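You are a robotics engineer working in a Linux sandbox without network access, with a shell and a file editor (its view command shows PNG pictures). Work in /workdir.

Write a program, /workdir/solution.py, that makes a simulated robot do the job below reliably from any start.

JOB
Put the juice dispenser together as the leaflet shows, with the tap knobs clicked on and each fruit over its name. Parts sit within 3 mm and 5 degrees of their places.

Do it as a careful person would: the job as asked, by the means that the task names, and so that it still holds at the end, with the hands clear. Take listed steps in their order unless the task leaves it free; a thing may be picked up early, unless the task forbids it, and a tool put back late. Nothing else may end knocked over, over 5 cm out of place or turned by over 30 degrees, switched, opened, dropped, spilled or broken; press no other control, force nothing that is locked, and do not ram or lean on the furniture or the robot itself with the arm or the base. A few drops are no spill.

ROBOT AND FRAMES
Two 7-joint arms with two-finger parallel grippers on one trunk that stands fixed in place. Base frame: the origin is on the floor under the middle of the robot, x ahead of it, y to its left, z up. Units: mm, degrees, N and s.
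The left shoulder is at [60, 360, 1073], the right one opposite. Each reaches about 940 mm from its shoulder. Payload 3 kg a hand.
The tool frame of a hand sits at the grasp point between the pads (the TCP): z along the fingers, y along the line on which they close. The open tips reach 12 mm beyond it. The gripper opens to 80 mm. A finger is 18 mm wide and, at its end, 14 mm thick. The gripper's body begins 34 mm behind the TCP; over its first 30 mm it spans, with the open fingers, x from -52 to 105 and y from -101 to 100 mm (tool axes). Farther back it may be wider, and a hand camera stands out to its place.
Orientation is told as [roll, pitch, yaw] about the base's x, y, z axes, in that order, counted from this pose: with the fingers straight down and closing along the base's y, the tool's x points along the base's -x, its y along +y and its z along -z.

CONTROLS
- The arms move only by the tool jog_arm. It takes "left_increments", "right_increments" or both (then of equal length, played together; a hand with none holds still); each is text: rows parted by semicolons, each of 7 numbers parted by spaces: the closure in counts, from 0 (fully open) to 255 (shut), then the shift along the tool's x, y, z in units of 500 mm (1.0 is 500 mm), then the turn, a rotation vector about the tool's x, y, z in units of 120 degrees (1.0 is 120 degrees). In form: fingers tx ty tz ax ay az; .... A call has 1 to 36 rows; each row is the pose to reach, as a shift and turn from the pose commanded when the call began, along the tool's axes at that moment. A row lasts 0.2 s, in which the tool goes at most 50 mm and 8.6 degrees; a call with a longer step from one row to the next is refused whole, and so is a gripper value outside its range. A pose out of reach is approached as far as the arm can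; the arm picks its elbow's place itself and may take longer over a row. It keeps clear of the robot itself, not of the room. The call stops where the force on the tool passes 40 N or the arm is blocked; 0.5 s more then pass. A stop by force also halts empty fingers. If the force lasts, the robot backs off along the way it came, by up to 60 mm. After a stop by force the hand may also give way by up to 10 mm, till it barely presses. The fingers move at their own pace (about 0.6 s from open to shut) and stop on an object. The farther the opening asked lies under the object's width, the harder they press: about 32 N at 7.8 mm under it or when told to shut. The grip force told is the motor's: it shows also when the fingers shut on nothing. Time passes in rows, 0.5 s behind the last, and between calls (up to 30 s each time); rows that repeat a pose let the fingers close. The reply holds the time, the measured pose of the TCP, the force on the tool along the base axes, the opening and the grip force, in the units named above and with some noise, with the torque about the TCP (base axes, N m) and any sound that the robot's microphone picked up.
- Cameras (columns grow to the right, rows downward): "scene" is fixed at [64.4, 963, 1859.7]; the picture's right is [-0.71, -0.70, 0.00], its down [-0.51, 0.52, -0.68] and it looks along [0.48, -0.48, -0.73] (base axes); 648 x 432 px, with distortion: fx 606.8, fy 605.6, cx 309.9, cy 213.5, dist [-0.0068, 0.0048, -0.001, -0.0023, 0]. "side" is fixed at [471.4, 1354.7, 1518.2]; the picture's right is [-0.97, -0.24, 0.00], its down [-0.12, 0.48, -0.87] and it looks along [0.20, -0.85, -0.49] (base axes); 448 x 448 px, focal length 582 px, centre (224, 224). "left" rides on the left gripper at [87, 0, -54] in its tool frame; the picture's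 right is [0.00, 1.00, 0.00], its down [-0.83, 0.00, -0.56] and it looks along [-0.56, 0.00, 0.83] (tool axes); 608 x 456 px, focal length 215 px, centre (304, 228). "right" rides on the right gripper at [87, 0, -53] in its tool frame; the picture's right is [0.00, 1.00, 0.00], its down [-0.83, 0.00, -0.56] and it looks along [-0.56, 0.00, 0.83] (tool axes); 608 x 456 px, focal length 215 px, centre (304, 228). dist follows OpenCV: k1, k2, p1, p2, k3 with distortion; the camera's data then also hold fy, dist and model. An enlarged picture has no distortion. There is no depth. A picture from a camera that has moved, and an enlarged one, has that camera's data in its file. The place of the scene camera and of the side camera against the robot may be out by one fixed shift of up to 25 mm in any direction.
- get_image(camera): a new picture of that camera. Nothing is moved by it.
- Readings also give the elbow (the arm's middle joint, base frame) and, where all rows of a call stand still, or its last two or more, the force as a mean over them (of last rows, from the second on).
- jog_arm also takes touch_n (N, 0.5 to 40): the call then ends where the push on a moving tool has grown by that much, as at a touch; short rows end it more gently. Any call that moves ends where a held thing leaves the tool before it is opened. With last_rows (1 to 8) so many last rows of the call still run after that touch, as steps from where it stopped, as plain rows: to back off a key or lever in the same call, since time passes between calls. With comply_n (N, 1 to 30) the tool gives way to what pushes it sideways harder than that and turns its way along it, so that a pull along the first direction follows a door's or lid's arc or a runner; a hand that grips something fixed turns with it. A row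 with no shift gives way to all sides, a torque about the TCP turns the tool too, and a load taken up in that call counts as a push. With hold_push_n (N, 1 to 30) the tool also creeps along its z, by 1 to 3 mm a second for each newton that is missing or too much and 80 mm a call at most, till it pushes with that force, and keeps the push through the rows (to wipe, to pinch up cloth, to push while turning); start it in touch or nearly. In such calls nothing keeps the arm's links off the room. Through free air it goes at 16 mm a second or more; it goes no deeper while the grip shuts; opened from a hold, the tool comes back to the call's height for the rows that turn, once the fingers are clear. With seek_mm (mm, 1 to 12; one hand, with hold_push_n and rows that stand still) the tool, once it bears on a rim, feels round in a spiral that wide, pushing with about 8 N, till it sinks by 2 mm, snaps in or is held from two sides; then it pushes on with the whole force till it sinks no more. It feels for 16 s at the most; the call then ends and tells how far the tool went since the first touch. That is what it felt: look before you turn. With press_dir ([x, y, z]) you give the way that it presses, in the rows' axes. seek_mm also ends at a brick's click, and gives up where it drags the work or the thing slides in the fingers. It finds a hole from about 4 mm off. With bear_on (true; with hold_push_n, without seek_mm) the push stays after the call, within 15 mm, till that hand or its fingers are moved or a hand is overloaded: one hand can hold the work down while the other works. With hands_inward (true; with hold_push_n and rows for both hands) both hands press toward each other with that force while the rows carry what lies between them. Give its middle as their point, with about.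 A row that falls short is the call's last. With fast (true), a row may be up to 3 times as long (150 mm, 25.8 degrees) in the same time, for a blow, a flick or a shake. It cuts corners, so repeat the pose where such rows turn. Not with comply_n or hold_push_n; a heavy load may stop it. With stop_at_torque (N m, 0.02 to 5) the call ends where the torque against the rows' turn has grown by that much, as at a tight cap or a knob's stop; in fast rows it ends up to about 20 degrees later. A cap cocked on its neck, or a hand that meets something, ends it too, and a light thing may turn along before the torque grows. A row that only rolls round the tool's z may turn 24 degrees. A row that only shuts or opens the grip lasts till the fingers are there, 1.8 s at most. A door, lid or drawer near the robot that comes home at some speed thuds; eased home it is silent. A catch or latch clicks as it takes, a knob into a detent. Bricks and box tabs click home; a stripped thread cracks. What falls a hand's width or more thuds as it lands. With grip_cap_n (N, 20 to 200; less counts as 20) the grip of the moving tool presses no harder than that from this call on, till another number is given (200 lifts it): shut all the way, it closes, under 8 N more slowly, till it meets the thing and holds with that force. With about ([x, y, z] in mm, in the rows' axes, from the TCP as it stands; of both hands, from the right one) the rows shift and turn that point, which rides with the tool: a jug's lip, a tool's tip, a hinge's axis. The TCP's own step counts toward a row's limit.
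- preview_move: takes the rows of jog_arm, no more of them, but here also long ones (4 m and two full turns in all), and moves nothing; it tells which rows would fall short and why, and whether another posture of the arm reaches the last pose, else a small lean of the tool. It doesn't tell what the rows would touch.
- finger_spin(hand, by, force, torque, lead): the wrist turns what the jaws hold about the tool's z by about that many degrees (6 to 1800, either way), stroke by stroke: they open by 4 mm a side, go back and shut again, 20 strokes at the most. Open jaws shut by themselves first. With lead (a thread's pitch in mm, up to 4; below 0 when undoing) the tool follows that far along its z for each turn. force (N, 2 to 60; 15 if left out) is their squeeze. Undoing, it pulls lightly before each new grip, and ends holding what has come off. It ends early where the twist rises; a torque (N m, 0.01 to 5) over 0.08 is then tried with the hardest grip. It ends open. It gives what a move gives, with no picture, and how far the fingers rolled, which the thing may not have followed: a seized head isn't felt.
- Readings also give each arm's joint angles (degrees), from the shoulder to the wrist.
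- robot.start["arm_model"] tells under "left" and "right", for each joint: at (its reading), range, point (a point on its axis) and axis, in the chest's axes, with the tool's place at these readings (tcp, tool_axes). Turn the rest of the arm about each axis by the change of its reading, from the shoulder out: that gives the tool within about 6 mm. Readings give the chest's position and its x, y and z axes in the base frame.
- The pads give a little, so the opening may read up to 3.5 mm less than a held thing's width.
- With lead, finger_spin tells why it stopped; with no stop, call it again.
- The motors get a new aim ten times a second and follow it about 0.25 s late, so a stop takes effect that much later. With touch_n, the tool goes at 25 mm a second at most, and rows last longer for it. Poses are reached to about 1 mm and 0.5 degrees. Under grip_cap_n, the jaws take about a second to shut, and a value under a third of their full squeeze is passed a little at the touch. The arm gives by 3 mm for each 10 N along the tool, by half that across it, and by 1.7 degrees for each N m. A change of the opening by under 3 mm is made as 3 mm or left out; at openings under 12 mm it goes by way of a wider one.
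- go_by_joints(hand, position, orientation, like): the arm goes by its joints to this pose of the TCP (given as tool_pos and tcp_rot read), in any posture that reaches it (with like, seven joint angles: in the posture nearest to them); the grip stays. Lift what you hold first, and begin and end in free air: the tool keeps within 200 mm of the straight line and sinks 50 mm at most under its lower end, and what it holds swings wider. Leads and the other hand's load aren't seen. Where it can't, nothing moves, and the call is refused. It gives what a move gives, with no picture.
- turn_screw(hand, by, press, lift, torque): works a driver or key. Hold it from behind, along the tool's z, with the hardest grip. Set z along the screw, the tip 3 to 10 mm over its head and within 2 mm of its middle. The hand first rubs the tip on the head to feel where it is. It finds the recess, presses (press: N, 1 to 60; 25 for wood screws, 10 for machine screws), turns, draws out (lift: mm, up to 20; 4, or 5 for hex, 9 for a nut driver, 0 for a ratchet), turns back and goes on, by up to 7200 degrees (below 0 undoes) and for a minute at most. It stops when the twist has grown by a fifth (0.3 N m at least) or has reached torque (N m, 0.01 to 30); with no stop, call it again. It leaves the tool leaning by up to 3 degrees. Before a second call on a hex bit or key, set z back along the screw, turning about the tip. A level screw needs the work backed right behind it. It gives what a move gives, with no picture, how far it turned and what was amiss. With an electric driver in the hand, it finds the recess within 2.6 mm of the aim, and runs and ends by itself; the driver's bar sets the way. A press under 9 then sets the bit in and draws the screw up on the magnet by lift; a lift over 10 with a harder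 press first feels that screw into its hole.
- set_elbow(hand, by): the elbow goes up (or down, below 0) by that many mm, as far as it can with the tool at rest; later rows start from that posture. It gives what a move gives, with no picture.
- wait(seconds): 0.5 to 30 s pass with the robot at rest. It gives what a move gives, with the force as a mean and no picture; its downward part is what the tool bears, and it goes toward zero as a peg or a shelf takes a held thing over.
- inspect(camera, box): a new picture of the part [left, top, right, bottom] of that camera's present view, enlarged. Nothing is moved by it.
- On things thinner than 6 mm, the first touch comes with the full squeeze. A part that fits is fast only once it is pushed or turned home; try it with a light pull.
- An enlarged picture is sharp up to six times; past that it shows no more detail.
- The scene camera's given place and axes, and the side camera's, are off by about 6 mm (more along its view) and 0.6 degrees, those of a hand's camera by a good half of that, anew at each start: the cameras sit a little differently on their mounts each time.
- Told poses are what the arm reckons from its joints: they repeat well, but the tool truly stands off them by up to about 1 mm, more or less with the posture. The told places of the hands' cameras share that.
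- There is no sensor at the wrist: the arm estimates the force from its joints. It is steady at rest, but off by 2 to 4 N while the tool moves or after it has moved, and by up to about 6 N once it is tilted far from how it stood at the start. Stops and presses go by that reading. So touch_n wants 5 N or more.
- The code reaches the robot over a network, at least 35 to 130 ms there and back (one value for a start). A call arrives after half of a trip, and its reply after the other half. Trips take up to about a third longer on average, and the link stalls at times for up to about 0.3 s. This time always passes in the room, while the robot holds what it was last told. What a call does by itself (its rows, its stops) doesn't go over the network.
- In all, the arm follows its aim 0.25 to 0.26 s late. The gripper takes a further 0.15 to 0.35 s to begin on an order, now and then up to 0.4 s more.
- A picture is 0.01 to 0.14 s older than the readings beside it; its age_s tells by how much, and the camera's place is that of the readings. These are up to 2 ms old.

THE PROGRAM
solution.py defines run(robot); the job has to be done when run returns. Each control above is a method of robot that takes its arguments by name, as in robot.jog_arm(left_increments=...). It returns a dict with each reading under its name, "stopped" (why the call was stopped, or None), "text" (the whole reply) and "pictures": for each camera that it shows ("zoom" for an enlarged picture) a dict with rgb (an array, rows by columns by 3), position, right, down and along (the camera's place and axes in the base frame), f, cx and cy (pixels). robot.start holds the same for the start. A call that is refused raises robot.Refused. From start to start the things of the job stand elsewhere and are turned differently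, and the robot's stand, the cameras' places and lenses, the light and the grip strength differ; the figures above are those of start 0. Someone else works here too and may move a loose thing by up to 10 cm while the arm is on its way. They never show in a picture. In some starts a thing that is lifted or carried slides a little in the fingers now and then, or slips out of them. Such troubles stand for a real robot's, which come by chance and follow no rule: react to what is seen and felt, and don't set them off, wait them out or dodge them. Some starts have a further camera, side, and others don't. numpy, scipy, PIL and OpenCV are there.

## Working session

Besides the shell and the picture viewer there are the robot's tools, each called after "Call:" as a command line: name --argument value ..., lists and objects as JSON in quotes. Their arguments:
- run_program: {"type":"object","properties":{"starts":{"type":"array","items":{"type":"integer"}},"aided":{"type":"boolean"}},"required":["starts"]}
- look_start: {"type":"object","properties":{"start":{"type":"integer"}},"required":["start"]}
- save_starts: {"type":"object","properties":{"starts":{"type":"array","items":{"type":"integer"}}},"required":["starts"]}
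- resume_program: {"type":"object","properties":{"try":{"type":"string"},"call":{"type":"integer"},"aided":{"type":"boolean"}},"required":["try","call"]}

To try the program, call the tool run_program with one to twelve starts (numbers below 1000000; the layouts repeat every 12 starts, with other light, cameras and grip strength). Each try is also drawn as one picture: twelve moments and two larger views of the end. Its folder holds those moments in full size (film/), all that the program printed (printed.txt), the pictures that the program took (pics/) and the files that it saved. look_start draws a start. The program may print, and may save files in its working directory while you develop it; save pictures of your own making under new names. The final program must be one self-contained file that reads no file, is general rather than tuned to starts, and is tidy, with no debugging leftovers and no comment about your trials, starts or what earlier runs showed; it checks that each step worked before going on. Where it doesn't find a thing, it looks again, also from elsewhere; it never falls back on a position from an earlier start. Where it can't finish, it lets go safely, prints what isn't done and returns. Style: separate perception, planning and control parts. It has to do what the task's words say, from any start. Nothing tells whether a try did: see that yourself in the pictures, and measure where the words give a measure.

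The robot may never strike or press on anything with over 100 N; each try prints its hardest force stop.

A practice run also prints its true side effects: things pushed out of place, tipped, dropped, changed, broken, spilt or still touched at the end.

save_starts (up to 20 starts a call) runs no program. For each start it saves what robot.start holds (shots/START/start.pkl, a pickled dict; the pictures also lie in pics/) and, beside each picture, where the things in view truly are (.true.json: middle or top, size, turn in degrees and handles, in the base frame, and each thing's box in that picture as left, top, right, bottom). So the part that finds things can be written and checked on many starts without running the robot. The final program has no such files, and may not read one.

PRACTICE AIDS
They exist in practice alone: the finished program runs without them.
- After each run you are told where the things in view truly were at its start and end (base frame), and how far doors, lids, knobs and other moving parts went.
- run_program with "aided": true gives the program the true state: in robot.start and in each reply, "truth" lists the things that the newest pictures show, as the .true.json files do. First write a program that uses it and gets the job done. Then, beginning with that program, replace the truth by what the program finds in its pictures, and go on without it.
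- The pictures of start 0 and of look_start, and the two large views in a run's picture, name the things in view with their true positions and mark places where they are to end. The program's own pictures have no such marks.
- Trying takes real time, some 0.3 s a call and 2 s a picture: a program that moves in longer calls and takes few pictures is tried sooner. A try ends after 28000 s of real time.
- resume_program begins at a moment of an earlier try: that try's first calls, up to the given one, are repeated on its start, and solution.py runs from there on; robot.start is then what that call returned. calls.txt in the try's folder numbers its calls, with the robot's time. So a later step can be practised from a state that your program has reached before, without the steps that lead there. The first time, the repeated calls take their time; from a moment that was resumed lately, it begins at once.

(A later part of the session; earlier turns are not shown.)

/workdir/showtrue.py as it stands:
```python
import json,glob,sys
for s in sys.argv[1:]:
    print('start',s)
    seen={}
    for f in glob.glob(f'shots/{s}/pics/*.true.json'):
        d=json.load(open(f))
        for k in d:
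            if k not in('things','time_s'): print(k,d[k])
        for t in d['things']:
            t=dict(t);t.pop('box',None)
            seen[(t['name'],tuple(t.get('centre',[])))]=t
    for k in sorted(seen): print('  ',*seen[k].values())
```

View /tmp/m.png

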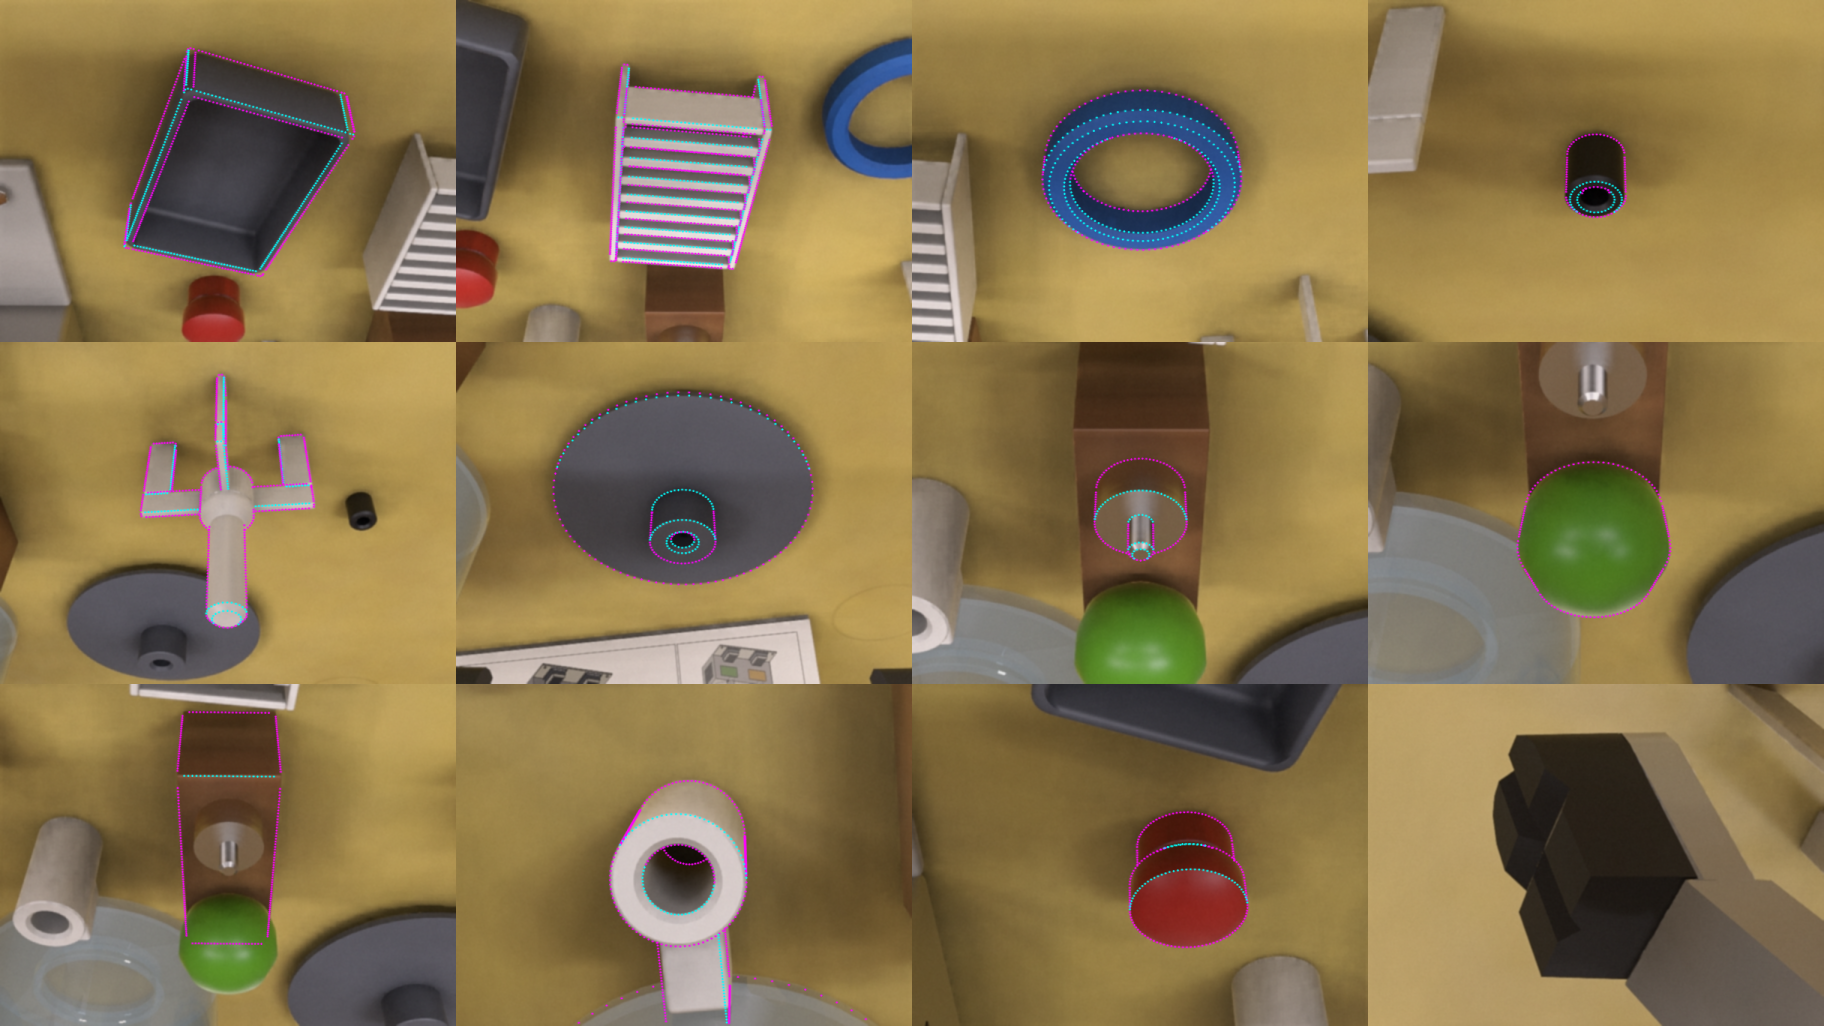

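```bash
cd /workdir; ls; ls dev dev/src runs; cat dev/xlib.py; cat dev/e5.py
```

```text
dev
mont.py
pics
runs
shots
showtrue.py
solution.py
start0
dev:
ba.py
ba1.py
ba2.py
ba3.py
e1.py
e2.py
e3.py
e4.py
e5.py
ld.py
mountsC.pkl
mountsR.pkl
rect.py
src
xlib.py

dev/src:
10_geometry.py
30_edges.py

runs:
002_start0
003_start0
004_start0
005_start1
005_start2
005_start4
006_start10
006_start2
006_start4
007_start2
import numpy as np, cv2, pickle
from PIL import Image
from scipy.spatial.transform import Rotation as Rot
R0=np.diag([-1.,1.,-1.])
def rpy(r=0,p=0,y=0): return Rot.from_euler('xyz',[r,p,y],degrees=True).as_matrix()@R0
def counts(w): return float(np.clip(255*(1-w/80.),0,255))
class Arm:
    def __init__(s,robot,side):
        s.r=robot;s.side=side;s.open=80.;s.upd(robot.start); s.open=80. if s.grip<1 and s.width>78 else s.width
    def upd(s,rep):
        k=s.side
        if k+'_tool_pos' in rep:
            s.pos=np.array(rep[k+'_tool_pos'],float);s.R=rpy(*rep[k+'_tcp_rot']);s.rot=rep[k+'_tcp_rot']
            s.width=rep[k+'_width'];s.force=np.array(rep[k+'_ft_force']);s.grip=rep[k+'_grasp_force'];s.j=rep.get(k+'_joint angles');s.t=rep['time']
        s.rep=rep
    def rows(s,pos,R=None,step=45,astep=8,hold=0,w=None):
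        if w is not None: s.open=w
        R=s.R if R is None else R
        d=s.R.T@(np.array(pos,float)-s.pos); rv=Rot.from_matrix(s.R.T@R).as_rotvec(degrees=True)
        n=int(max(1,np.ceil(np.linalg.norm(d)/step),np.ceil(np.linalg.norm(rv)/astep)))
        fr=[(i+1)/n for i in range(n)]+[1]*hold
        return ';'.join(' '.join(f'{v:.6f}' for v in [counts(s.open),*(d*f/500),*(rv*f/120)]) for f in fr)
    def go(s,pos,R=None,step=45,astep=8,hold=0,w=None,v=True,**kw):
        rep=s.r.jog_arm(**{s.side+'_increments':s.rows(pos,R,step,astep,hold,w)},**kw)
        s.upd(rep)
        if v: s.show('go '+str(np.round(pos,1)))
        return rep
    def show(s,m=''):
        known=('left_','right_','chest','time')
        extra=[l for l in s.rep['text'].split('\n') if not l.startswith(known)]
        print(s.side,m,'t',s.t,'->',s.pos,s.rot,'F',s.force,'w',s.width,'g',s.grip,s.rep['stopped'],extra, list(s.rep.get('pictures',{})))
    def rel(s,d,**kw): return s.go(s.pos+np.array(d,float),**kw)
    def cam(s):
        return dict(position=s.pos+s.R@[87,0,-54],right=s.R@[0,1,0],down=s.R@[-.827,0,-.562],along=s.R@[-.562,0,.827],f=214.6,cx=304,cy=228)
    def zoom(s,pt,z,name=None):
        u,v=proj(s.cam(),pt); w,h=304/z,228/z
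        u=np.clip(u,w,608-w);v=np.clip(v,h,456-h)
        rep=s.r.inspect(camera=s.side,box=[int(round(x)) for x in (u-w,v-h,u+w,v+h)])
        p=rep['pictures']['zoom']
        if name: save(name,p,s,rep)
        return p
    def pic(s,name=None):
        rep=s.r.get_image(camera=s.side);p=rep['pictures'][s.side]
        if name: save(name,p,s,rep)
        return p
def save(name,p,arm=None,rep=None):
    Image.fromarray(p['rgb']).save(name+'.png')
    d={k:v for k,v in p.items() if k!='rgb'}
    if arm: d.update(tcp=arm.pos,R=arm.R,width=arm.width,side=arm.side)
    if rep: d['truth']=rep.get('truth')
    pickle.dump(d,open(name+'.pkl','wb'))
def proj(c,P):
    d=np.asarray(P,float)-c['position'];z=d@c['along']
    return np.stack([c['cx']+c['f']*(d@c['right'])/z,c['cy']+c['f']*(d@c['down'])/z],-1)
def fixzoom(robot,cam,pt,z,name):
    c=robot.start['pictures'][cam] if cam in robot.start.get('pictures',{}) else FIX.setdefault(cam,None) or FIX.__setitem__(cam,robot.get_image(camera=cam)['pictures'][cam]) or FIX[cam]
    H,W=c['rgb'].shape[:2];u,v=proj(c,pt);w,h=W/2/z,H/2/z
    u=np.clip(u,w,W-w);v=np.clip(v,h,H-h)
    rep=robot.inspect(camera=cam,box=[int(round(x)) for x in (u-w,v-h,u+w,v+h)])
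    save(name,rep['pictures']['zoom'],None,rep)
FIX={}
def lookpose(target,dist,tilt,yaw=0,off=0):
    """tool pose so camera sees target at 'off' degrees from optical axis (toward nadir), ray tilted from vertical by tilt"""
    R=rpy(0,34.2-off-tilt,yaw)
    d=Rot.from_euler('z',yaw,degrees=True).apply([np.sin(np.radians(tilt)),0,-np.cos(np.radians(tilt))])
    return np.array(target)-d*dist-R@[87,0,-54],R
def ori(head,lean):
    """tool x heads toward azimuth 'head'; fingers lean toward that heading by 'lean' (camera rises)"""
    return Rot.from_euler('ZY',[head,-lean],degrees=True).as_matrix()@np.diag([1.,-1.,-1.])
def look(A,target,head,elev,dist,z,name,off=0):
    """camera on the 'head' side of target, elev degrees from the vertical"""
    R=ori(head,34.2-elev+off)
    d=Rot.from_euler('z',head,degrees=True).apply([np.sin(np.radians(elev)),0,np.cos(np.radians(elev))])
    A.go(np.array(target)+d*dist-R@[87,0,-54],R,hold=2,v=False)
    if A.rep['stopped'] or 'out of reach' in A.rep['text']: A.show(name)
    A.zoom(target,z,name)
LOG=open('log.txt','w',buffering=1)
def log(*a): print(*a,file=LOG)
class CArm(Arm):
    def __init__(s,*a):
        super().__init__(*a);s.sync()
    def sync(s): s.cp,s.cR=s.pos.copy(),s.R.copy()
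    def go(s,pos,R=None,step=45,astep=8,hold=0,w=None,v='',**kw):
        R=s.cR if R is None else R;pos=np.array(pos,float)
        s.pos,s.R=s.cp,s.cR
        rep=s.r.jog_arm(**{s.side+'_increments':s.rows(pos,R,step,astep,hold,w)},**kw);s.upd(rep)
        s.cp,s.cR=pos,R
        extra=[l for l in rep['text'].split('\n') if not l.startswith(('left_','right_','chest','time',s.side+' joints'))]
        if v or extra or rep['stopped']: log(s.side[0],v,'t',s.t,s.pos,'err',np.round(s.pos-pos,1),np.round(Rot.from_matrix(s.R@R.T).as_rotvec(degrees=True),1),'F',s.force,'w',s.width,'g',s.grip,rep['stopped'] or '',extra or '')
        if rep['stopped'] or 'reach' in str(extra) or 'hold_push_n' in kw: s.sync()
        return rep
    def rel(s,d,**kw): return s.go(s.cp+np.array(d,float),**kw)
def run(robot):
    L=CArm(robot,'left');R=CArm(robot,'right')
    R.go([520,-300,1130],ori(-90,-56))
    jobs=[('pan',(626-8.6,209-5.2),0,22,22,211,-10,66,(649.5,72,744.6),180),
      ('grid',(596,297),0,35,28,181,-10,58,(649.5,72,747),180),
      ('seal',(592,389),0,17,12,0,35,66,(775,72,876),-20),
      ('bearing',(658,463),0,16,16,0,25,30,(775,72,920),-20),
      ('bowl',(850,240+57),0,120,125,0,20,24,(775,72+57,870),0),
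      ('paddle',(702,396),0,99,100,-3,15,30,(775,72,890),0),
      ('piston',(713,305),2,48,55,0,20,34,(680,72,880),0),
      ('knob',(698.3,211.8),0,20,22,-30,20,40,(680,72,922),0),
      ('lid',(848,424),0,30,33,0,25,44,(775,72,987),-20),
      ('lime',(757,305),18,35,50,0,25,48,(775,72,1003),-20)]
    h=180
    def travel(p,h2,lean):
        nonlocal h
        if abs(h2-h)>150: L.go((L.cp+p)/2,ori((h+h2)/2,0))
        L.go(p,ori(h2,lean));h=h2
    for nm,xy,z0,gz,H,hd,lean,w,goal,hd2 in jobs:
        log('-----',nm)
        travel(np.array([*xy,980.]),hd,lean)
        L.go([*xy,740+z0+gz+50],w=w,hold=3,v='over')
        L.go([*xy,740+z0+gz],step=12,hold=2,v='down')
        if nm=='seal':
            for ww in(54,50,46): L.go(L.cp,w=ww,hold=4,v='grip')
        L.go(L.cp,w=0,hold=4,v='grip');L.zoom(L.pos,2.5,nm+'_grip')
        L.rel([0,0,40],step=10);L.go([*xy,1050],v='up')
        zs=1088+gz-H/2
        travel(np.array([560,250,zs]),-90 if hd<90 else 270,lean) if nm in('pan','grid') else travel(np.array([560,200+(120 if nm=='bowl' else 0),zs]),-35,lean)
        R.go([560,30,1130],hold=2)
        z=6 if H<60 and nm!='lid' else 3.5
        c=L.pos-[0,0,gz-H/2]-([33,47,0] if nm=='bowl' else 0)
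        R.zoom(c,z,nm+'_side');save_=dict(tcp=L.pos,R=L.R);L.zoom(L.pos,2.5,nm+'_held')
        L.rel([0,0,130],hold=1);R.zoom(c+[0,0,130],z,nm+'_below')
        R.go([520,-300,1130])
        g=np.array(goal,float)+[0,0,gz]
        travel(np.array([g[0]-60,g[1],max(g[2]+(140 if nm=='paddle' else 90),1020)]),hd2,lean)
        if nm in('pan','grid'): L.go([g[0]-20,g[1],g[2]+60])
        else: L.rel([60,0,0])
        L.go(g+[0,0,45],step=15,hold=3,v='above');L.zoom(L.pos,2,nm+'_above')
        L.go(g-[0,0,3],step=2,touch_n=7,v='insert');L.go(L.cp,hold=2,v='rest');L.zoom(L.pos,2,nm+'_in')
        if nm in('knob',):
            for f in (8,14,20,26):
                L.go(L.cp,hold=8,hold_push_n=f,press_dir=list(L.cR.T@[0,0,-1]),v=f'press {f}');fixzoom(robot,'scene',[730,72,920],5,f'knob_press{f}')
                if 'click' in L.rep['text']: break
        L.go(L.cp,w=w,hold=4,v='open');L.rel([0,0,40],step=10,v='clear');L.go([g[0]-(20 if nm in('pan','grid') else 0),g[1],max(L.cp[2]+30,960)],hold=1)
        L.zoom(goal,3,nm+'_done')
        for t in pickle.load(open(nm+'_done.pkl','rb'))['truth']:
            if abs(t['centre'][1]-72)<50: log('   ',*[t[k] for k in('name','centre','size','yaw','tilt','foot_top_z')])
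        L.go([620,200,1080])
```

```bash
cd /workdir; cat dev/src/10_geometry.py; cat dev/src/30_edges.py; cat dev/ba.py
```

```text
"""Assemble the two-bowl juice dispenser in the order of its leaflet.

Lengths are in mm and angles in degrees; a pose is a 4 x 4 matrix in the robot's base frame.
The file runs: geometry, part models, perception, planning, control, the job.
"""
import itertools
from dataclasses import dataclass, field

import cv2
import numpy as np
from scipy.spatial.transform import Rotation

# ======================================================================================
# Geometry
# ======================================================================================

UP = np.array([0.0, 0.0, 1.0])


def unit(v):
    return v / (np.linalg.norm(v, axis=-1, keepdims=True) + 1e-12)


def wrap(angle, period=360.0):
    return (angle + period / 2) % period - period / 2


def turn(axes, angles):
    return Rotation.from_euler(axes, angles, degrees=True).as_matrix()


def make_pose(position=(0, 0, 0), axes=None):
    pose = np.eye(4)
    pose[:3, 3] = position
    if axes is not None:
        pose[:3, :3] = axes
    return pose


def inverse(pose):
    return make_pose(-pose[:3, :3].T @ pose[:3, 3], pose[:3, :3].T)


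def to_world(pose, points):
    return np.asarray(points, float) @ pose[:3, :3].T + pose[:3, 3]


def to_local(pose, points):
    return (np.asarray(points, float) - pose[:3, 3]) @ pose[:3, :3]


def shifted(pose, offset):
    return make_pose(pose[:3, 3] + offset, pose[:3, :3])


def nudged(pose, step, frame):
    """The pose after a shift (step[:3]) and a turn (step[3:], radians) given in a frame."""
    return frame @ make_pose(step[:3], Rotation.from_rotvec(step[3:]).as_matrix()) @ inverse(frame) @ pose


def difference(pose, reference, frame):
    """The step that nudged() needs to take the reference to the pose."""
    change = inverse(frame) @ pose @ inverse(reference) @ frame
    return np.r_[change[:3, 3], Rotation.from_matrix(change[:3, :3]).as_rotvec()]


def azimuth(v):
    return np.degrees(np.arctan2(v[1], v[0]))


def angle_between(a, b):
    return np.degrees(np.arccos(np.clip(unit(a) @ unit(b), -1, 1)))


def slab_crossing(points, eye, low, high):
    """Where the sight lines from points (0) to the eye (1) enter and leave a box."""
    way = eye - points
    way = np.where(np.abs(way) < 1e-9, 1e-9, way)
    a, b = (low - points) / way, (high - points) / way
    return np.maximum(np.minimum(a, b).max(1), 0), np.minimum(np.maximum(a, b).min(1), 1)


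def line_samples(a, b, spacing):
    """Points along a straight edge, clear of its corners, with their tangents."""
    a, b = np.asarray(a, float), np.asarray(b, float)
    count = sample_count(np.linalg.norm(b - a), spacing)
    share = 0.05 + 0.9 * (np.arange(count) + 0.5) / max(count, 1)
    return np.hstack([a + share[:, None] * (b - a), np.tile(unit(b - a), (count, 1))])


def sample_count(length, spacing):
    return int(min(round(length / spacing), 90))


class Box:
    """A cuboid with its sides along the axes. Outline rows: point, tangent, on-silhouette flag."""

    def __init__(self, xs, ys, zs):
        self.low, self.high = np.sort(np.array([xs, ys, zs], float), axis=1).T
        self.opaque = True

    def distance(self, points):
        gap = np.maximum(self.low - points, points - self.high)
        return np.linalg.norm(np.maximum(gap, 0), axis=-1) + np.minimum(gap.max(-1), 0)

    def hides(self, points, eye, grow):
        enter, leave = slab_crossing(points, eye, self.low - grow, self.high + grow)
        return enter < leave

    def outline(self, eye, spacing):
        rows = []
        bounds = np.array([self.low, self.high])
        facing = np.array([eye < self.low, eye > self.high])
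        for along, i, j in itertools.product(range(3), (0, 1), (0, 1)):
            p, q = (along + 1) % 3, (along + 2) % 3
            if facing[i, p] or facing[j, q]:
                ends = bounds.copy()
                ends[:, p], ends[:, q] = bounds[i, p], bounds[j, q]
                line = line_samples(*ends, spacing)
                rows.append(np.c_[line, np.full(len(line), facing[i, p] != facing[j, q])])
        return np.vstack(rows) if rows else np.zeros((0, 7))

    def convex_pieces(self):
        return [np.array(list(itertools.product(*zip(self.low, self.high))))]

    def skin(self, spacing):
        ticks = [np.linspace(a, b, int(np.ceil((b - a) / spacing)) + 1) for a, b in zip(self.low, self.high)]
        points = np.stack(np.meshgrid(*ticks), -1).reshape(-1, 3)
        return points[self.distance(points) > -1e-6]


class Lathe:
    """A solid of revolution about an upright axis; its (radius, height) profile runs anticlockwise."""

    CREASE = np.cos(np.radians(40))

    def __init__(self, profile, at=(0, 0), opaque=True):
        self.profile = np.array(profile, float)
        self.sides = np.roll(self.profile, -1, 0) - self.profile
        self.normals = unit(self.sides[:, ::-1] * [1, -1])
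        self.real = self.profile[:, 0] + np.roll(self.profile[:, 0], -1) > 0
        self.at = np.array([*at, 0.0])
        radius = self.profile[:, 0].max()
        self.low = self.at + [-radius, -radius, self.profile[:, 1].min()]
        self.high = self.at + [radius, radius, self.profile[:, 1].max()]
        self.opaque = opaque

    def distance(self, points):
        r = np.hypot(points[..., 0] - self.at[0], points[..., 1] - self.at[1])
        z = points[..., 2]
        nearest, inside = np.full(r.shape, np.inf), np.zeros(r.shape, bool)
        for (r0, z0), (dr, dz) in zip(self.profile[self.real], self.sides[self.real]):
            share = np.clip(((r - r0) * dr + (z - z0) * dz) / (dr * dr + dz * dz), 0, 1)
            nearest = np.minimum(nearest, np.hypot(r - r0 - share * dr, z - z0 - share * dz))
            if dz:
                inside ^= ((z0 > z) != (z0 + dz > z)) & (r < r0 + (z - z0) * dr / dz)
        return np.where(inside, -nearest, nearest)

    def hides(self, points, eye, grow):
        enter, leave = slab_crossing(points, eye, self.low - grow, self.high + grow)
        hidden = (enter < leave) & self.opaque
        if hidden.any():
            share = np.linspace(enter[hidden], leave[hidden], 24)[..., None]
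            hidden[hidden] = self.distance(points[hidden] + share * (eye - points[hidden])).min(0) < grow
        return hidden

    def ring(self, r, z, angles):
        return self.at + np.c_[r * np.cos(angles), r * np.sin(angles), np.full(len(angles), z)]

    def outline(self, eye, spacing):
        rows = []
        ex, ey, ez = eye - self.at
        for k, (r, z) in enumerate(self.profile):
            angles = np.linspace(0, 2 * np.pi, sample_count(2 * np.pi * r, spacing), endpoint=False)
            sight = np.c_[ex * np.cos(angles) + ey * np.sin(angles) - r, np.full(len(angles), ez - z)]
            before, after = sight @ self.normals[k - 1] > 0, sight @ self.normals[k] > 0
            creased = self.normals[k - 1] @ self.normals[k] < self.CREASE
            circle = np.c_[self.ring(r, z, angles), -np.sin(angles), np.cos(angles), 0 * angles, before != after]
            rows.append(circle[(before != after) | (creased & before)])
            dr, dz = self.sides[k]
            if self.real[k] and dz > 0:
                cosine = (r + (ez - z) * dr / dz) / (np.hypot(ex, ey) + 1e-9)
                if abs(cosine) < 0.98:
                    grazing = np.arctan2(ey, ex) + np.arccos(cosine) * np.array([-1, 1])
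                    for a, b in zip(self.ring(r, z, grazing), self.ring(r + dr, z + dz, grazing)):
                        line = line_samples(a, b, spacing)
                        rows.append(np.c_[line, np.ones(len(line))])
        return np.vstack(rows)

    def convex_pieces(self):
        angles = np.linspace(0, 2 * np.pi, 25)
        bore = self.profile[:, 0].min()
        if bore > 10:
            return [np.vstack([self.ring(r, z, angles[k:k + 2]) for r, z in self.profile]) for k in range(24)]
        return [np.vstack([self.ring(r, z, angles), self.ring(r + dr, z + dz, angles)])
                for (r, z), (dr, dz) in zip(self.profile, self.sides) if dz > 0]

    def skin(self, spacing):
        rings = []
        for start, side in zip(self.profile[self.real], self.sides[self.real]):
            for share in np.arange(0, 1, 1 / np.ceil(np.linalg.norm(side) / spacing)):
                r, z = start + share * side
                count = int(2 * np.pi * r / spacing) + 4
                rings.append(self.ring(r, z, np.arange(count) * 2 * np.pi / count))
        return np.vstack(rings)


class Shape:
    """A union of solids, with flat marks (pairs of end points) that show as edges too."""

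    def __init__(self, solids, marks=()):
        self.solids, self.marks = list(solids), list(marks)
        self.low = np.min([s.low for s in self.solids], axis=0)
        self.high = np.max([s.high for s in self.solids], axis=0)

    def distance(self, points):
        return np.min([s.distance(points) for s in self.solids], axis=0)

    def hides(self, points, eye, grow):
        return np.any([s.hides(points, eye, grow) for s in self.solids], axis=0)

    def outline(self, eye, spacing):
        rows = [s.outline(eye, spacing) for s in self.solids]
        for a, b in self.marks:
            line = line_samples(a, b, spacing)
            rows.append(np.c_[line, np.ones(len(line))])
        rows = np.vstack(rows)
        return rows[~self.hides(rows[:, :3], eye, -0.15)]
# ======================================================================================
# Perception: pictures and edges
# ======================================================================================


class View:
    """A picture with its camera's pose (x right, y down, z along the view) and the hand in it."""

    def __init__(self, picture, mount, opening):
        axes = np.array([picture["right"], picture["down"], picture["along"]], float).T
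        told = make_pose(picture["position"], Rotation.from_matrix(axes).as_matrix())
        self.tool = told @ inverse(NOMINAL_MOUNT)
        self.mount, self.opening = mount, opening
        self.focal, self.centre = picture["f"], np.array([picture["cx"], picture["cy"]]) - 0.5
        self.rgb = cv2.GaussianBlur(np.asarray(picture["rgb"], np.float32), (0, 0), 0.8)
        self.size = np.array(self.rgb.shape[1::-1])

    @property
    def pose(self):
        return self.tool @ self.mount

    @property
    def eye(self):
        return self.pose[:3, 3]

    def project(self, points):
        local = to_local(self.pose, points)
        return self.centre + self.focal * local[..., :2] / np.maximum(local[..., 2:], 1.0)

    def rays(self, pixels):
        flat = (np.asarray(pixels, float) - self.centre) / self.focal
        return unit(np.concatenate([flat, np.ones_like(flat[..., :1])], -1) @ self.pose[:3, :3].T)

    def on_level(self, pixels, height):
        rays = self.rays(pixels)
        return self.eye + rays * (height - self.eye[2]) / np.minimum(rays[..., 2:], -1e-3)

    def covers(self, pixels, margin=0):
        return np.all((pixels >= margin) & (pixels <= self.size - 1 - margin), axis=-1)

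    def colours(self, pixels):
        pixels = np.asarray(pixels, np.float32)
        return cv2.remap(self.rgb, pixels[..., 0], pixels[..., 1], cv2.INTER_LINEAR,
                         borderMode=cv2.BORDER_REPLICATE)

    def hidden(self, points, blockers):
        """Which points lie behind the hand itself or one of the (shape, pose) blockers."""
        hidden = hand_shape(self.opening).hides(to_local(self.tool, points), self.mount[:3, 3], 1.0)
        for shape, pose in blockers:
            hidden |= shape.hides(to_local(pose, points), to_local(pose, self.eye), -0.3)
        return hidden


class Outline:
    """The edges of a posed shape that a view should show, and where they turn up in it."""

    def __init__(self, view, shape, pose, blockers=(), gap=5.0):
        self.view = view
        middle = to_world(pose, (shape.low + shape.high) / 2)
        self.scale = view.focal / max(to_local(view.pose, middle)[2], 60.0)
        rows = shape.outline(to_local(pose, view.eye), gap / self.scale)
        points = to_world(pose, rows[:, :3])
        keep = view.covers(view.project(points), 3) & (to_local(view.pose, points)[:, 2] > 15)
        if blockers is not None:
            keep[keep] = ~view.hidden(points[keep], blockers)
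        self.shown = keep[rows[:, 6] > 0].mean() if len(rows) else 0.0
        self.points, self.outer = points[keep], rows[keep, 6] > 0
        self.pixels = view.project(self.points)
        along = unit(view.project(self.points + 0.05 * rows[keep, 3:6] @ pose[:3, :3].T) - self.pixels)
        self.normals = along[:, ::-1] * [1, -1]

    def contrast(self, reach):
        """Edge strength across the outline, from -reach to reach pixels."""
        steps = np.arange(-reach - 1, reach + 2)[None, :, None]
        colours = self.view.colours(self.pixels[:, None] + steps * self.normals[:, None])
        return np.linalg.norm(colours[:, 2:] - colours[:, :-2], axis=2) / 2

    def gradients(self):
        """How many pixels each edge moves along its normal for a millimetre along each base axis."""
        local = to_local(self.view.pose, self.points)
        inward = -(self.normals * local[:, :2]).sum(1) / local[:, 2]
        return (np.c_[self.normals, inward] * self.view.focal / local[:, 2:]) @ self.view.pose[:3, :3].T

    def jacobian(self, frame):
        """The same for a step of nudged() in the frame."""
        gradients = self.gradients() @ frame[:3, :3]
        return np.hstack([gradients, np.cross(to_local(frame, self.points), gradients)])

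    def match(self, reach):
        """Offset in pixels of the likeliest edge near each sample, and a weight for it."""
        if not len(self.points):
            return np.zeros(0), np.zeros(0)
        strength = self.contrast(reach + 1)
        steps = np.arange(-reach, reach + 1)
        before, here, after = strength[:, :-2], strength[:, 1:-1], strength[:, 2:]
        merit = np.sqrt(here) * (here >= before) * (here >= after) * np.exp(-(steps / reach) ** 2)
        pick = (np.arange(len(merit)), merit.argmax(1))
        bend = np.minimum(before[pick] - 2 * here[pick] + after[pick], -1e-3)
        offsets = steps[pick[1]] + np.clip((before[pick] - after[pick]) / (2 * bend), -0.5, 0.5)
        return offsets, np.clip((here[pick] - 2.5) / 6, 0, 1) * (merit[pick] > 0)

    def support(self):
        """The share of the silhouette that lies on an edge of the picture."""
        offsets, weights = self.match(3)
        hit = (np.abs(offsets) < max(1.3, 0.3 * self.scale)) & (weights > 0.1)
        return hit[self.outer].mean() if self.outer.sum() >= 6 else 0.0
import sys,pickle,glob
from PIL import Image
exec(open('/workdir/dev/src/10_geometry.py').read())
np.set_printoptions(precision=2,suppress=True,linewidth=170)
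NOMINAL_MOUNT=make_pose([86.8,0,-53.2],turn('YZ',[-34.23,90]))
def hand_shape(w):
    s=[Box((-22,22),(-102,102),(-113,-34))]
    for k in(1,-1):
        s+=[Box((-9,9),(k*w/2,k*(w/2+14.5)),(-7,12)),Box((-10,10),(k*(w/2+7),k*(w/2+21)),(-16,-7)),Box((-11,11),(k*(w/2+10),k*(w/2+27)),(-34,-16))]
    return Shape(s)
exec(open('/workdir/dev/src/30_edges.py').read())
def ld(n):
    d=pickle.load(open(n+'.pkl','rb'));d['rgb']=np.array(Image.open(n+'.png').convert('RGB'));return d
def draw(v,outs,name,k=1):
    im=cv2.resize(np.clip(v.rgb,0,255).astype(np.uint8),None,fx=k,fy=k,interpolation=cv2.INTER_CUBIC)
    for o in outs:
        for p,f in zip(o.pixels,o.outer): cv2.circle(im,(int(round(((p[0]+.5)*k-.5)*8)),int(round(((p[1]+.5)*k-.5)*8))),6,(255,0,255) if f else (0,255,255),-1,cv2.LINE_AA,3)
    if name: Image.fromarray(im).save(name)
    return im
def dimjac(o,build,dims,keys,pose):
    """edge motion per unit of each dimension, by nearest line of the changed outline"""
    from scipy.spatial import cKDTree
    eye=to_local(pose,o.view.eye);L=to_local(pose,o.points);g=o.gradients()@pose[:3,:3];J=np.zeros((len(L),len(keys)))
    def allrows(d):
        sh=build(d);rows=[s.outline(eye,5/o.scale)[:,:6] for s in sh.solids]+[line_samples(a,b,5/o.scale) for a,b in sh.marks]
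        return np.vstack(rows)
    if not len(L): return J
    for j,k in enumerate(keys):
        d=dict(dims);d[k]+=0.002;r=allrows(d);dist,i=cKDTree(r[:,:3]).query(L)
        J[:,j]=np.where(dist<0.01,((r[i,:3]-L)*g).sum(1)/0.002,0)
    return J
```

View /workdir/start0/pics/000_scene.png

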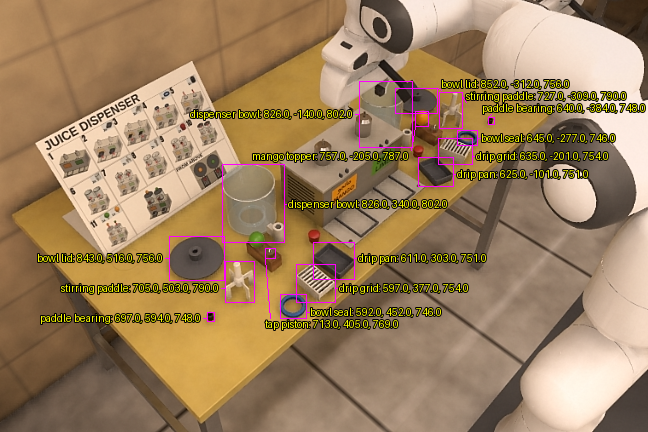

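```bash
cd /workdir; cat dev/rect.py; ls runs/007_start2 | head -100; ls runs/002_start0 runs/003_start0 runs/004_start0 | grep png | tr '\n' ' '; python3 showtrue.py 2
```

```text
exec(open('/workdir/dev/ba.py').read())
M=pickle.load(open('/workdir/dev/mountsC.pkl','rb'))
def V(s,n,h='l'):
    p=ld(f'/workdir/runs/006_start{s}/{n}');v=View(p,M[f'{s}{h}'][0],80.);v.tool[:3,3]=p['tcp']-M[f'{s}{h}'][1][:3,3]+[775,0,740];return v
def rect(v,c,half,z0,z1,W=450,step=5):
    k=W/(2*half);H=int((z1-z0)*k)
    d=v.eye[:2]-c[:2];a=unit(np.array([-d[1],d[0],0]))
    X,Y=np.meshgrid((np.arange(W)+.5)/k-half,z1-(np.arange(H)+.5)/k)
    P=np.array([c[0],c[1],740])+X[...,None]*a+Y[...,None]*UP
    im=np.clip(v.colours(v.project(P)),0,255).astype(np.uint8).copy();ov=im.copy()
    for x in range(-(int(half)//step)*step,int(half)+1,step):
        cv2.line(ov,(int((x+half)*k),0),(int((x+half)*k),H),(0,255,255),1);cv2.putText(im,str(x),(int((x+half)*k),10),0,.35,(0,0,0))
    for z in range(int(z0)//step*step,int(z1)+1,step):
        cv2.line(ov,(0,int((z1-z)*k)),(W,int((z1-z)*k)),(0,255,255),1);cv2.putText(im,str(z),(0,int((z1-z)*k)),0,.35,(0,0,0))
    out=np.zeros((450,W,3),np.uint8);im=cv2.addWeighted(im,.75,ov,.25,0)[:450];out[:len(im)]=im
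    return out
if __name__=='__main__':
    v=V(4,'p_knob0');m=(v.rgb[...,0]>2*v.rgb[...,1]);yy,xx=np.nonzero(m);kn=v.on_level([xx.mean(),yy.mean()],757);print(kn)
    ims=[rect(V(4,'p_bearing1'),np.array([744,507]),15,-7,23),rect(V(4,'p_seal1'),np.array([615,380]),32,-26,38),rect(V(4,'p_paddle1'),np.array([705,439]),58,-10,106,step=10),rect(V(4,'p_lid2'),np.array([854,398]),70,-55,85,step=10),
     rect(V(4,'p_knob1'),kn,20,-10,30),rect(V(4,'p_piston1'),np.array([713,305]),25,15,65),rect(V(4,'p_lime2'),np.array([757,305]),25,25,75),rect(V(4,'p_tap1'),np.array([755,240]),35,-10,60)]
    Image.fromarray(np.vstack([np.hstack(ims[:4]),np.hstack(ims[4:])])).save('/tmp/m.png')
bearing_above.pkl
bearing_above.png
bearing_below.pkl
bearing_below.png
bearing_done.pkl
bearing_done.png
bearing_grip.pkl
bearing_grip.png
bearing_held.pkl
bearing_held.png
bearing_in.pkl
bearing_in.png
bearing_side.pkl
bearing_side.png
bowl_above.pkl
bowl_above.png
bowl_below.pkl
bowl_below.png
bowl_done.pkl
bowl_done.png
bowl_grip.pkl
bowl_grip.png
bowl_held.pkl
bowl_held.png
bowl_in.pkl
bowl_in.png
bowl_side.pkl
bowl_side.png
calls.txt
film
film.png
grid_above.pkl
grid_above.png
grid_below.pkl
grid_below.png
grid_done.pkl
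grid_done.png
grid_grip.pkl
grid_grip.png
grid_held.pkl
grid_held.png
grid_in.pkl
grid_in.png
grid_side.pkl
grid_side.png
knob_above.pkl
knob_above.png
knob_below.pkl
knob_below.png
knob_done.pkl
knob_done.png
knob_grip.pkl
knob_grip.png
knob_held.pkl
knob_held.png
knob_in.pkl
knob_in.png
knob_press14.pkl
knob_press14.png
knob_press20.pkl
knob_press20.png
knob_press26.pkl
knob_press26.png
knob_press8.pkl
knob_press8.png
knob_side.pkl
knob_side.png
lid_above.pkl
lid_above.png
lid_below.pkl
lid_below.png
lid_done.pkl
lid_done.png
lid_grip.pkl
lid_grip.png
lid_held.pkl
lid_held.png
lid_in.pkl
lid_in.png
lid_side.pkl
lid_side.png
lime_above.pkl
lime_above.png
lime_below.pkl
lime_below.png
lime_done.pkl
lime_done.png
lime_grip.pkl
lime_grip.png
lime_held.pkl
lime_held.png
lime_in.pkl
lime_in.png
lime_side.pkl
lime_side.png
log.txt
paddle_above.pkl
paddle_above.png
paddle_below.pkl
paddle_below.png
base.png base_side.png film.png leaf_all.png leaf_left.png parts.png parts_side.png film.png leaf.png leaf00.png leaf01.png leaf02.png leaf03.png leaf04.png leaf05.png leaf06.png leaf07.png leaf08.png leaf09.png leaf10.png leaf11.png sleaf00.png sleaf01.png sleaf02.png sleaf03.png sleaf04.png sleaf05.png a_base.png a_base_z.png a_post.png b_base.png b_base_z.png b_frame.png b_lug.png b_post.png c_all.png c_bowl.png c_knob.png c_lime.png c_piston.png c_tap.png d_bearing.png d_grid.png d_lid.png d_paddle.png d_pan.png d_seal.png e_bearing.png e_block.png e_bowl.png e_grid.png e_lid.png e_paddle.png e_seal.png f_grid.png f_knob.png f_pan.png f_post.png f_tap.png film.png g_w0.png g_w0z.png g_w20.png g_w40.png g_w80.png start 2
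   bowl lid [848.0, 424.0, 756.0] [124.0, 124.0, 33.0] -101.0 0 [740.0, 773.0]
   bowl lid [891.0, -397.0, 756.0] [124.0, 124.0, 33.0] -103.0 0 [740.0, 773.0]
   bowl seal [592.0, 389.0, 746.0] [55.0, 55.0, 12.0] -78.0 0 [740.0, 752.0]
   bowl seal [638.0, -380.0, 746.0] [55.0, 55.0, 12.0] -99.0 0 [740.0, 752.0]
   dispenser bowl [826.0, -240.0, 802.0] [119.0, 167.0, 125.0] -90.0 0 [740.0, 865.0]
   dispenser bowl [826.0, 240.0, 802.0] [119.0, 167.0, 125.0] -90.0 0 [740.0, 865.0]
   drip grid [606.0, 297.0, 754.0] [48.0, 72.0, 28.0] -89.0 0 [740.0, 768.0]
   drip grid [629.0, -284.0, 754.0] [48.0, 72.0, 28.0] -74.0 0 [740.0, 768.0]
   drip pan [626.0, 209.0, 751.0] [56.0, 80.0, 22.0] -59.0 0 [740.0, 762.0]
   drip pan [630.0, -202.0, 751.0] [56.0, 80.0, 22.0] -92.0 0 [740.0, 762.0]
   mango topper [757.0, -305.0, 787.0] [36.0, 36.0, 59.0] -90.0 0 [758.0, 817.0]
   paddle bearing [571.0, -360.0, 748.0] [13.0, 13.0, 16.0] -121.0 0 [740.0, 756.0]
   paddle bearing [658.0, 463.0, 748.0] [13.0, 13.0, 16.0] -78.0 0 [740.0, 756.0]
   stirring paddle [702.0, 396.0, 790.0] [72.0, 72.0, 100.0] -93.0 0 [740.0, 840.0]
   stirring paddle [733.0, -419.0, 790.0] [72.0, 72.0, 100.0] -99.0 0 [740.0, 840.0]
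   tap piston [713.0, 305.0, 769.0] [22.0, 22.0, 55.0] -90.0 0 [742.0, 797.0]
```

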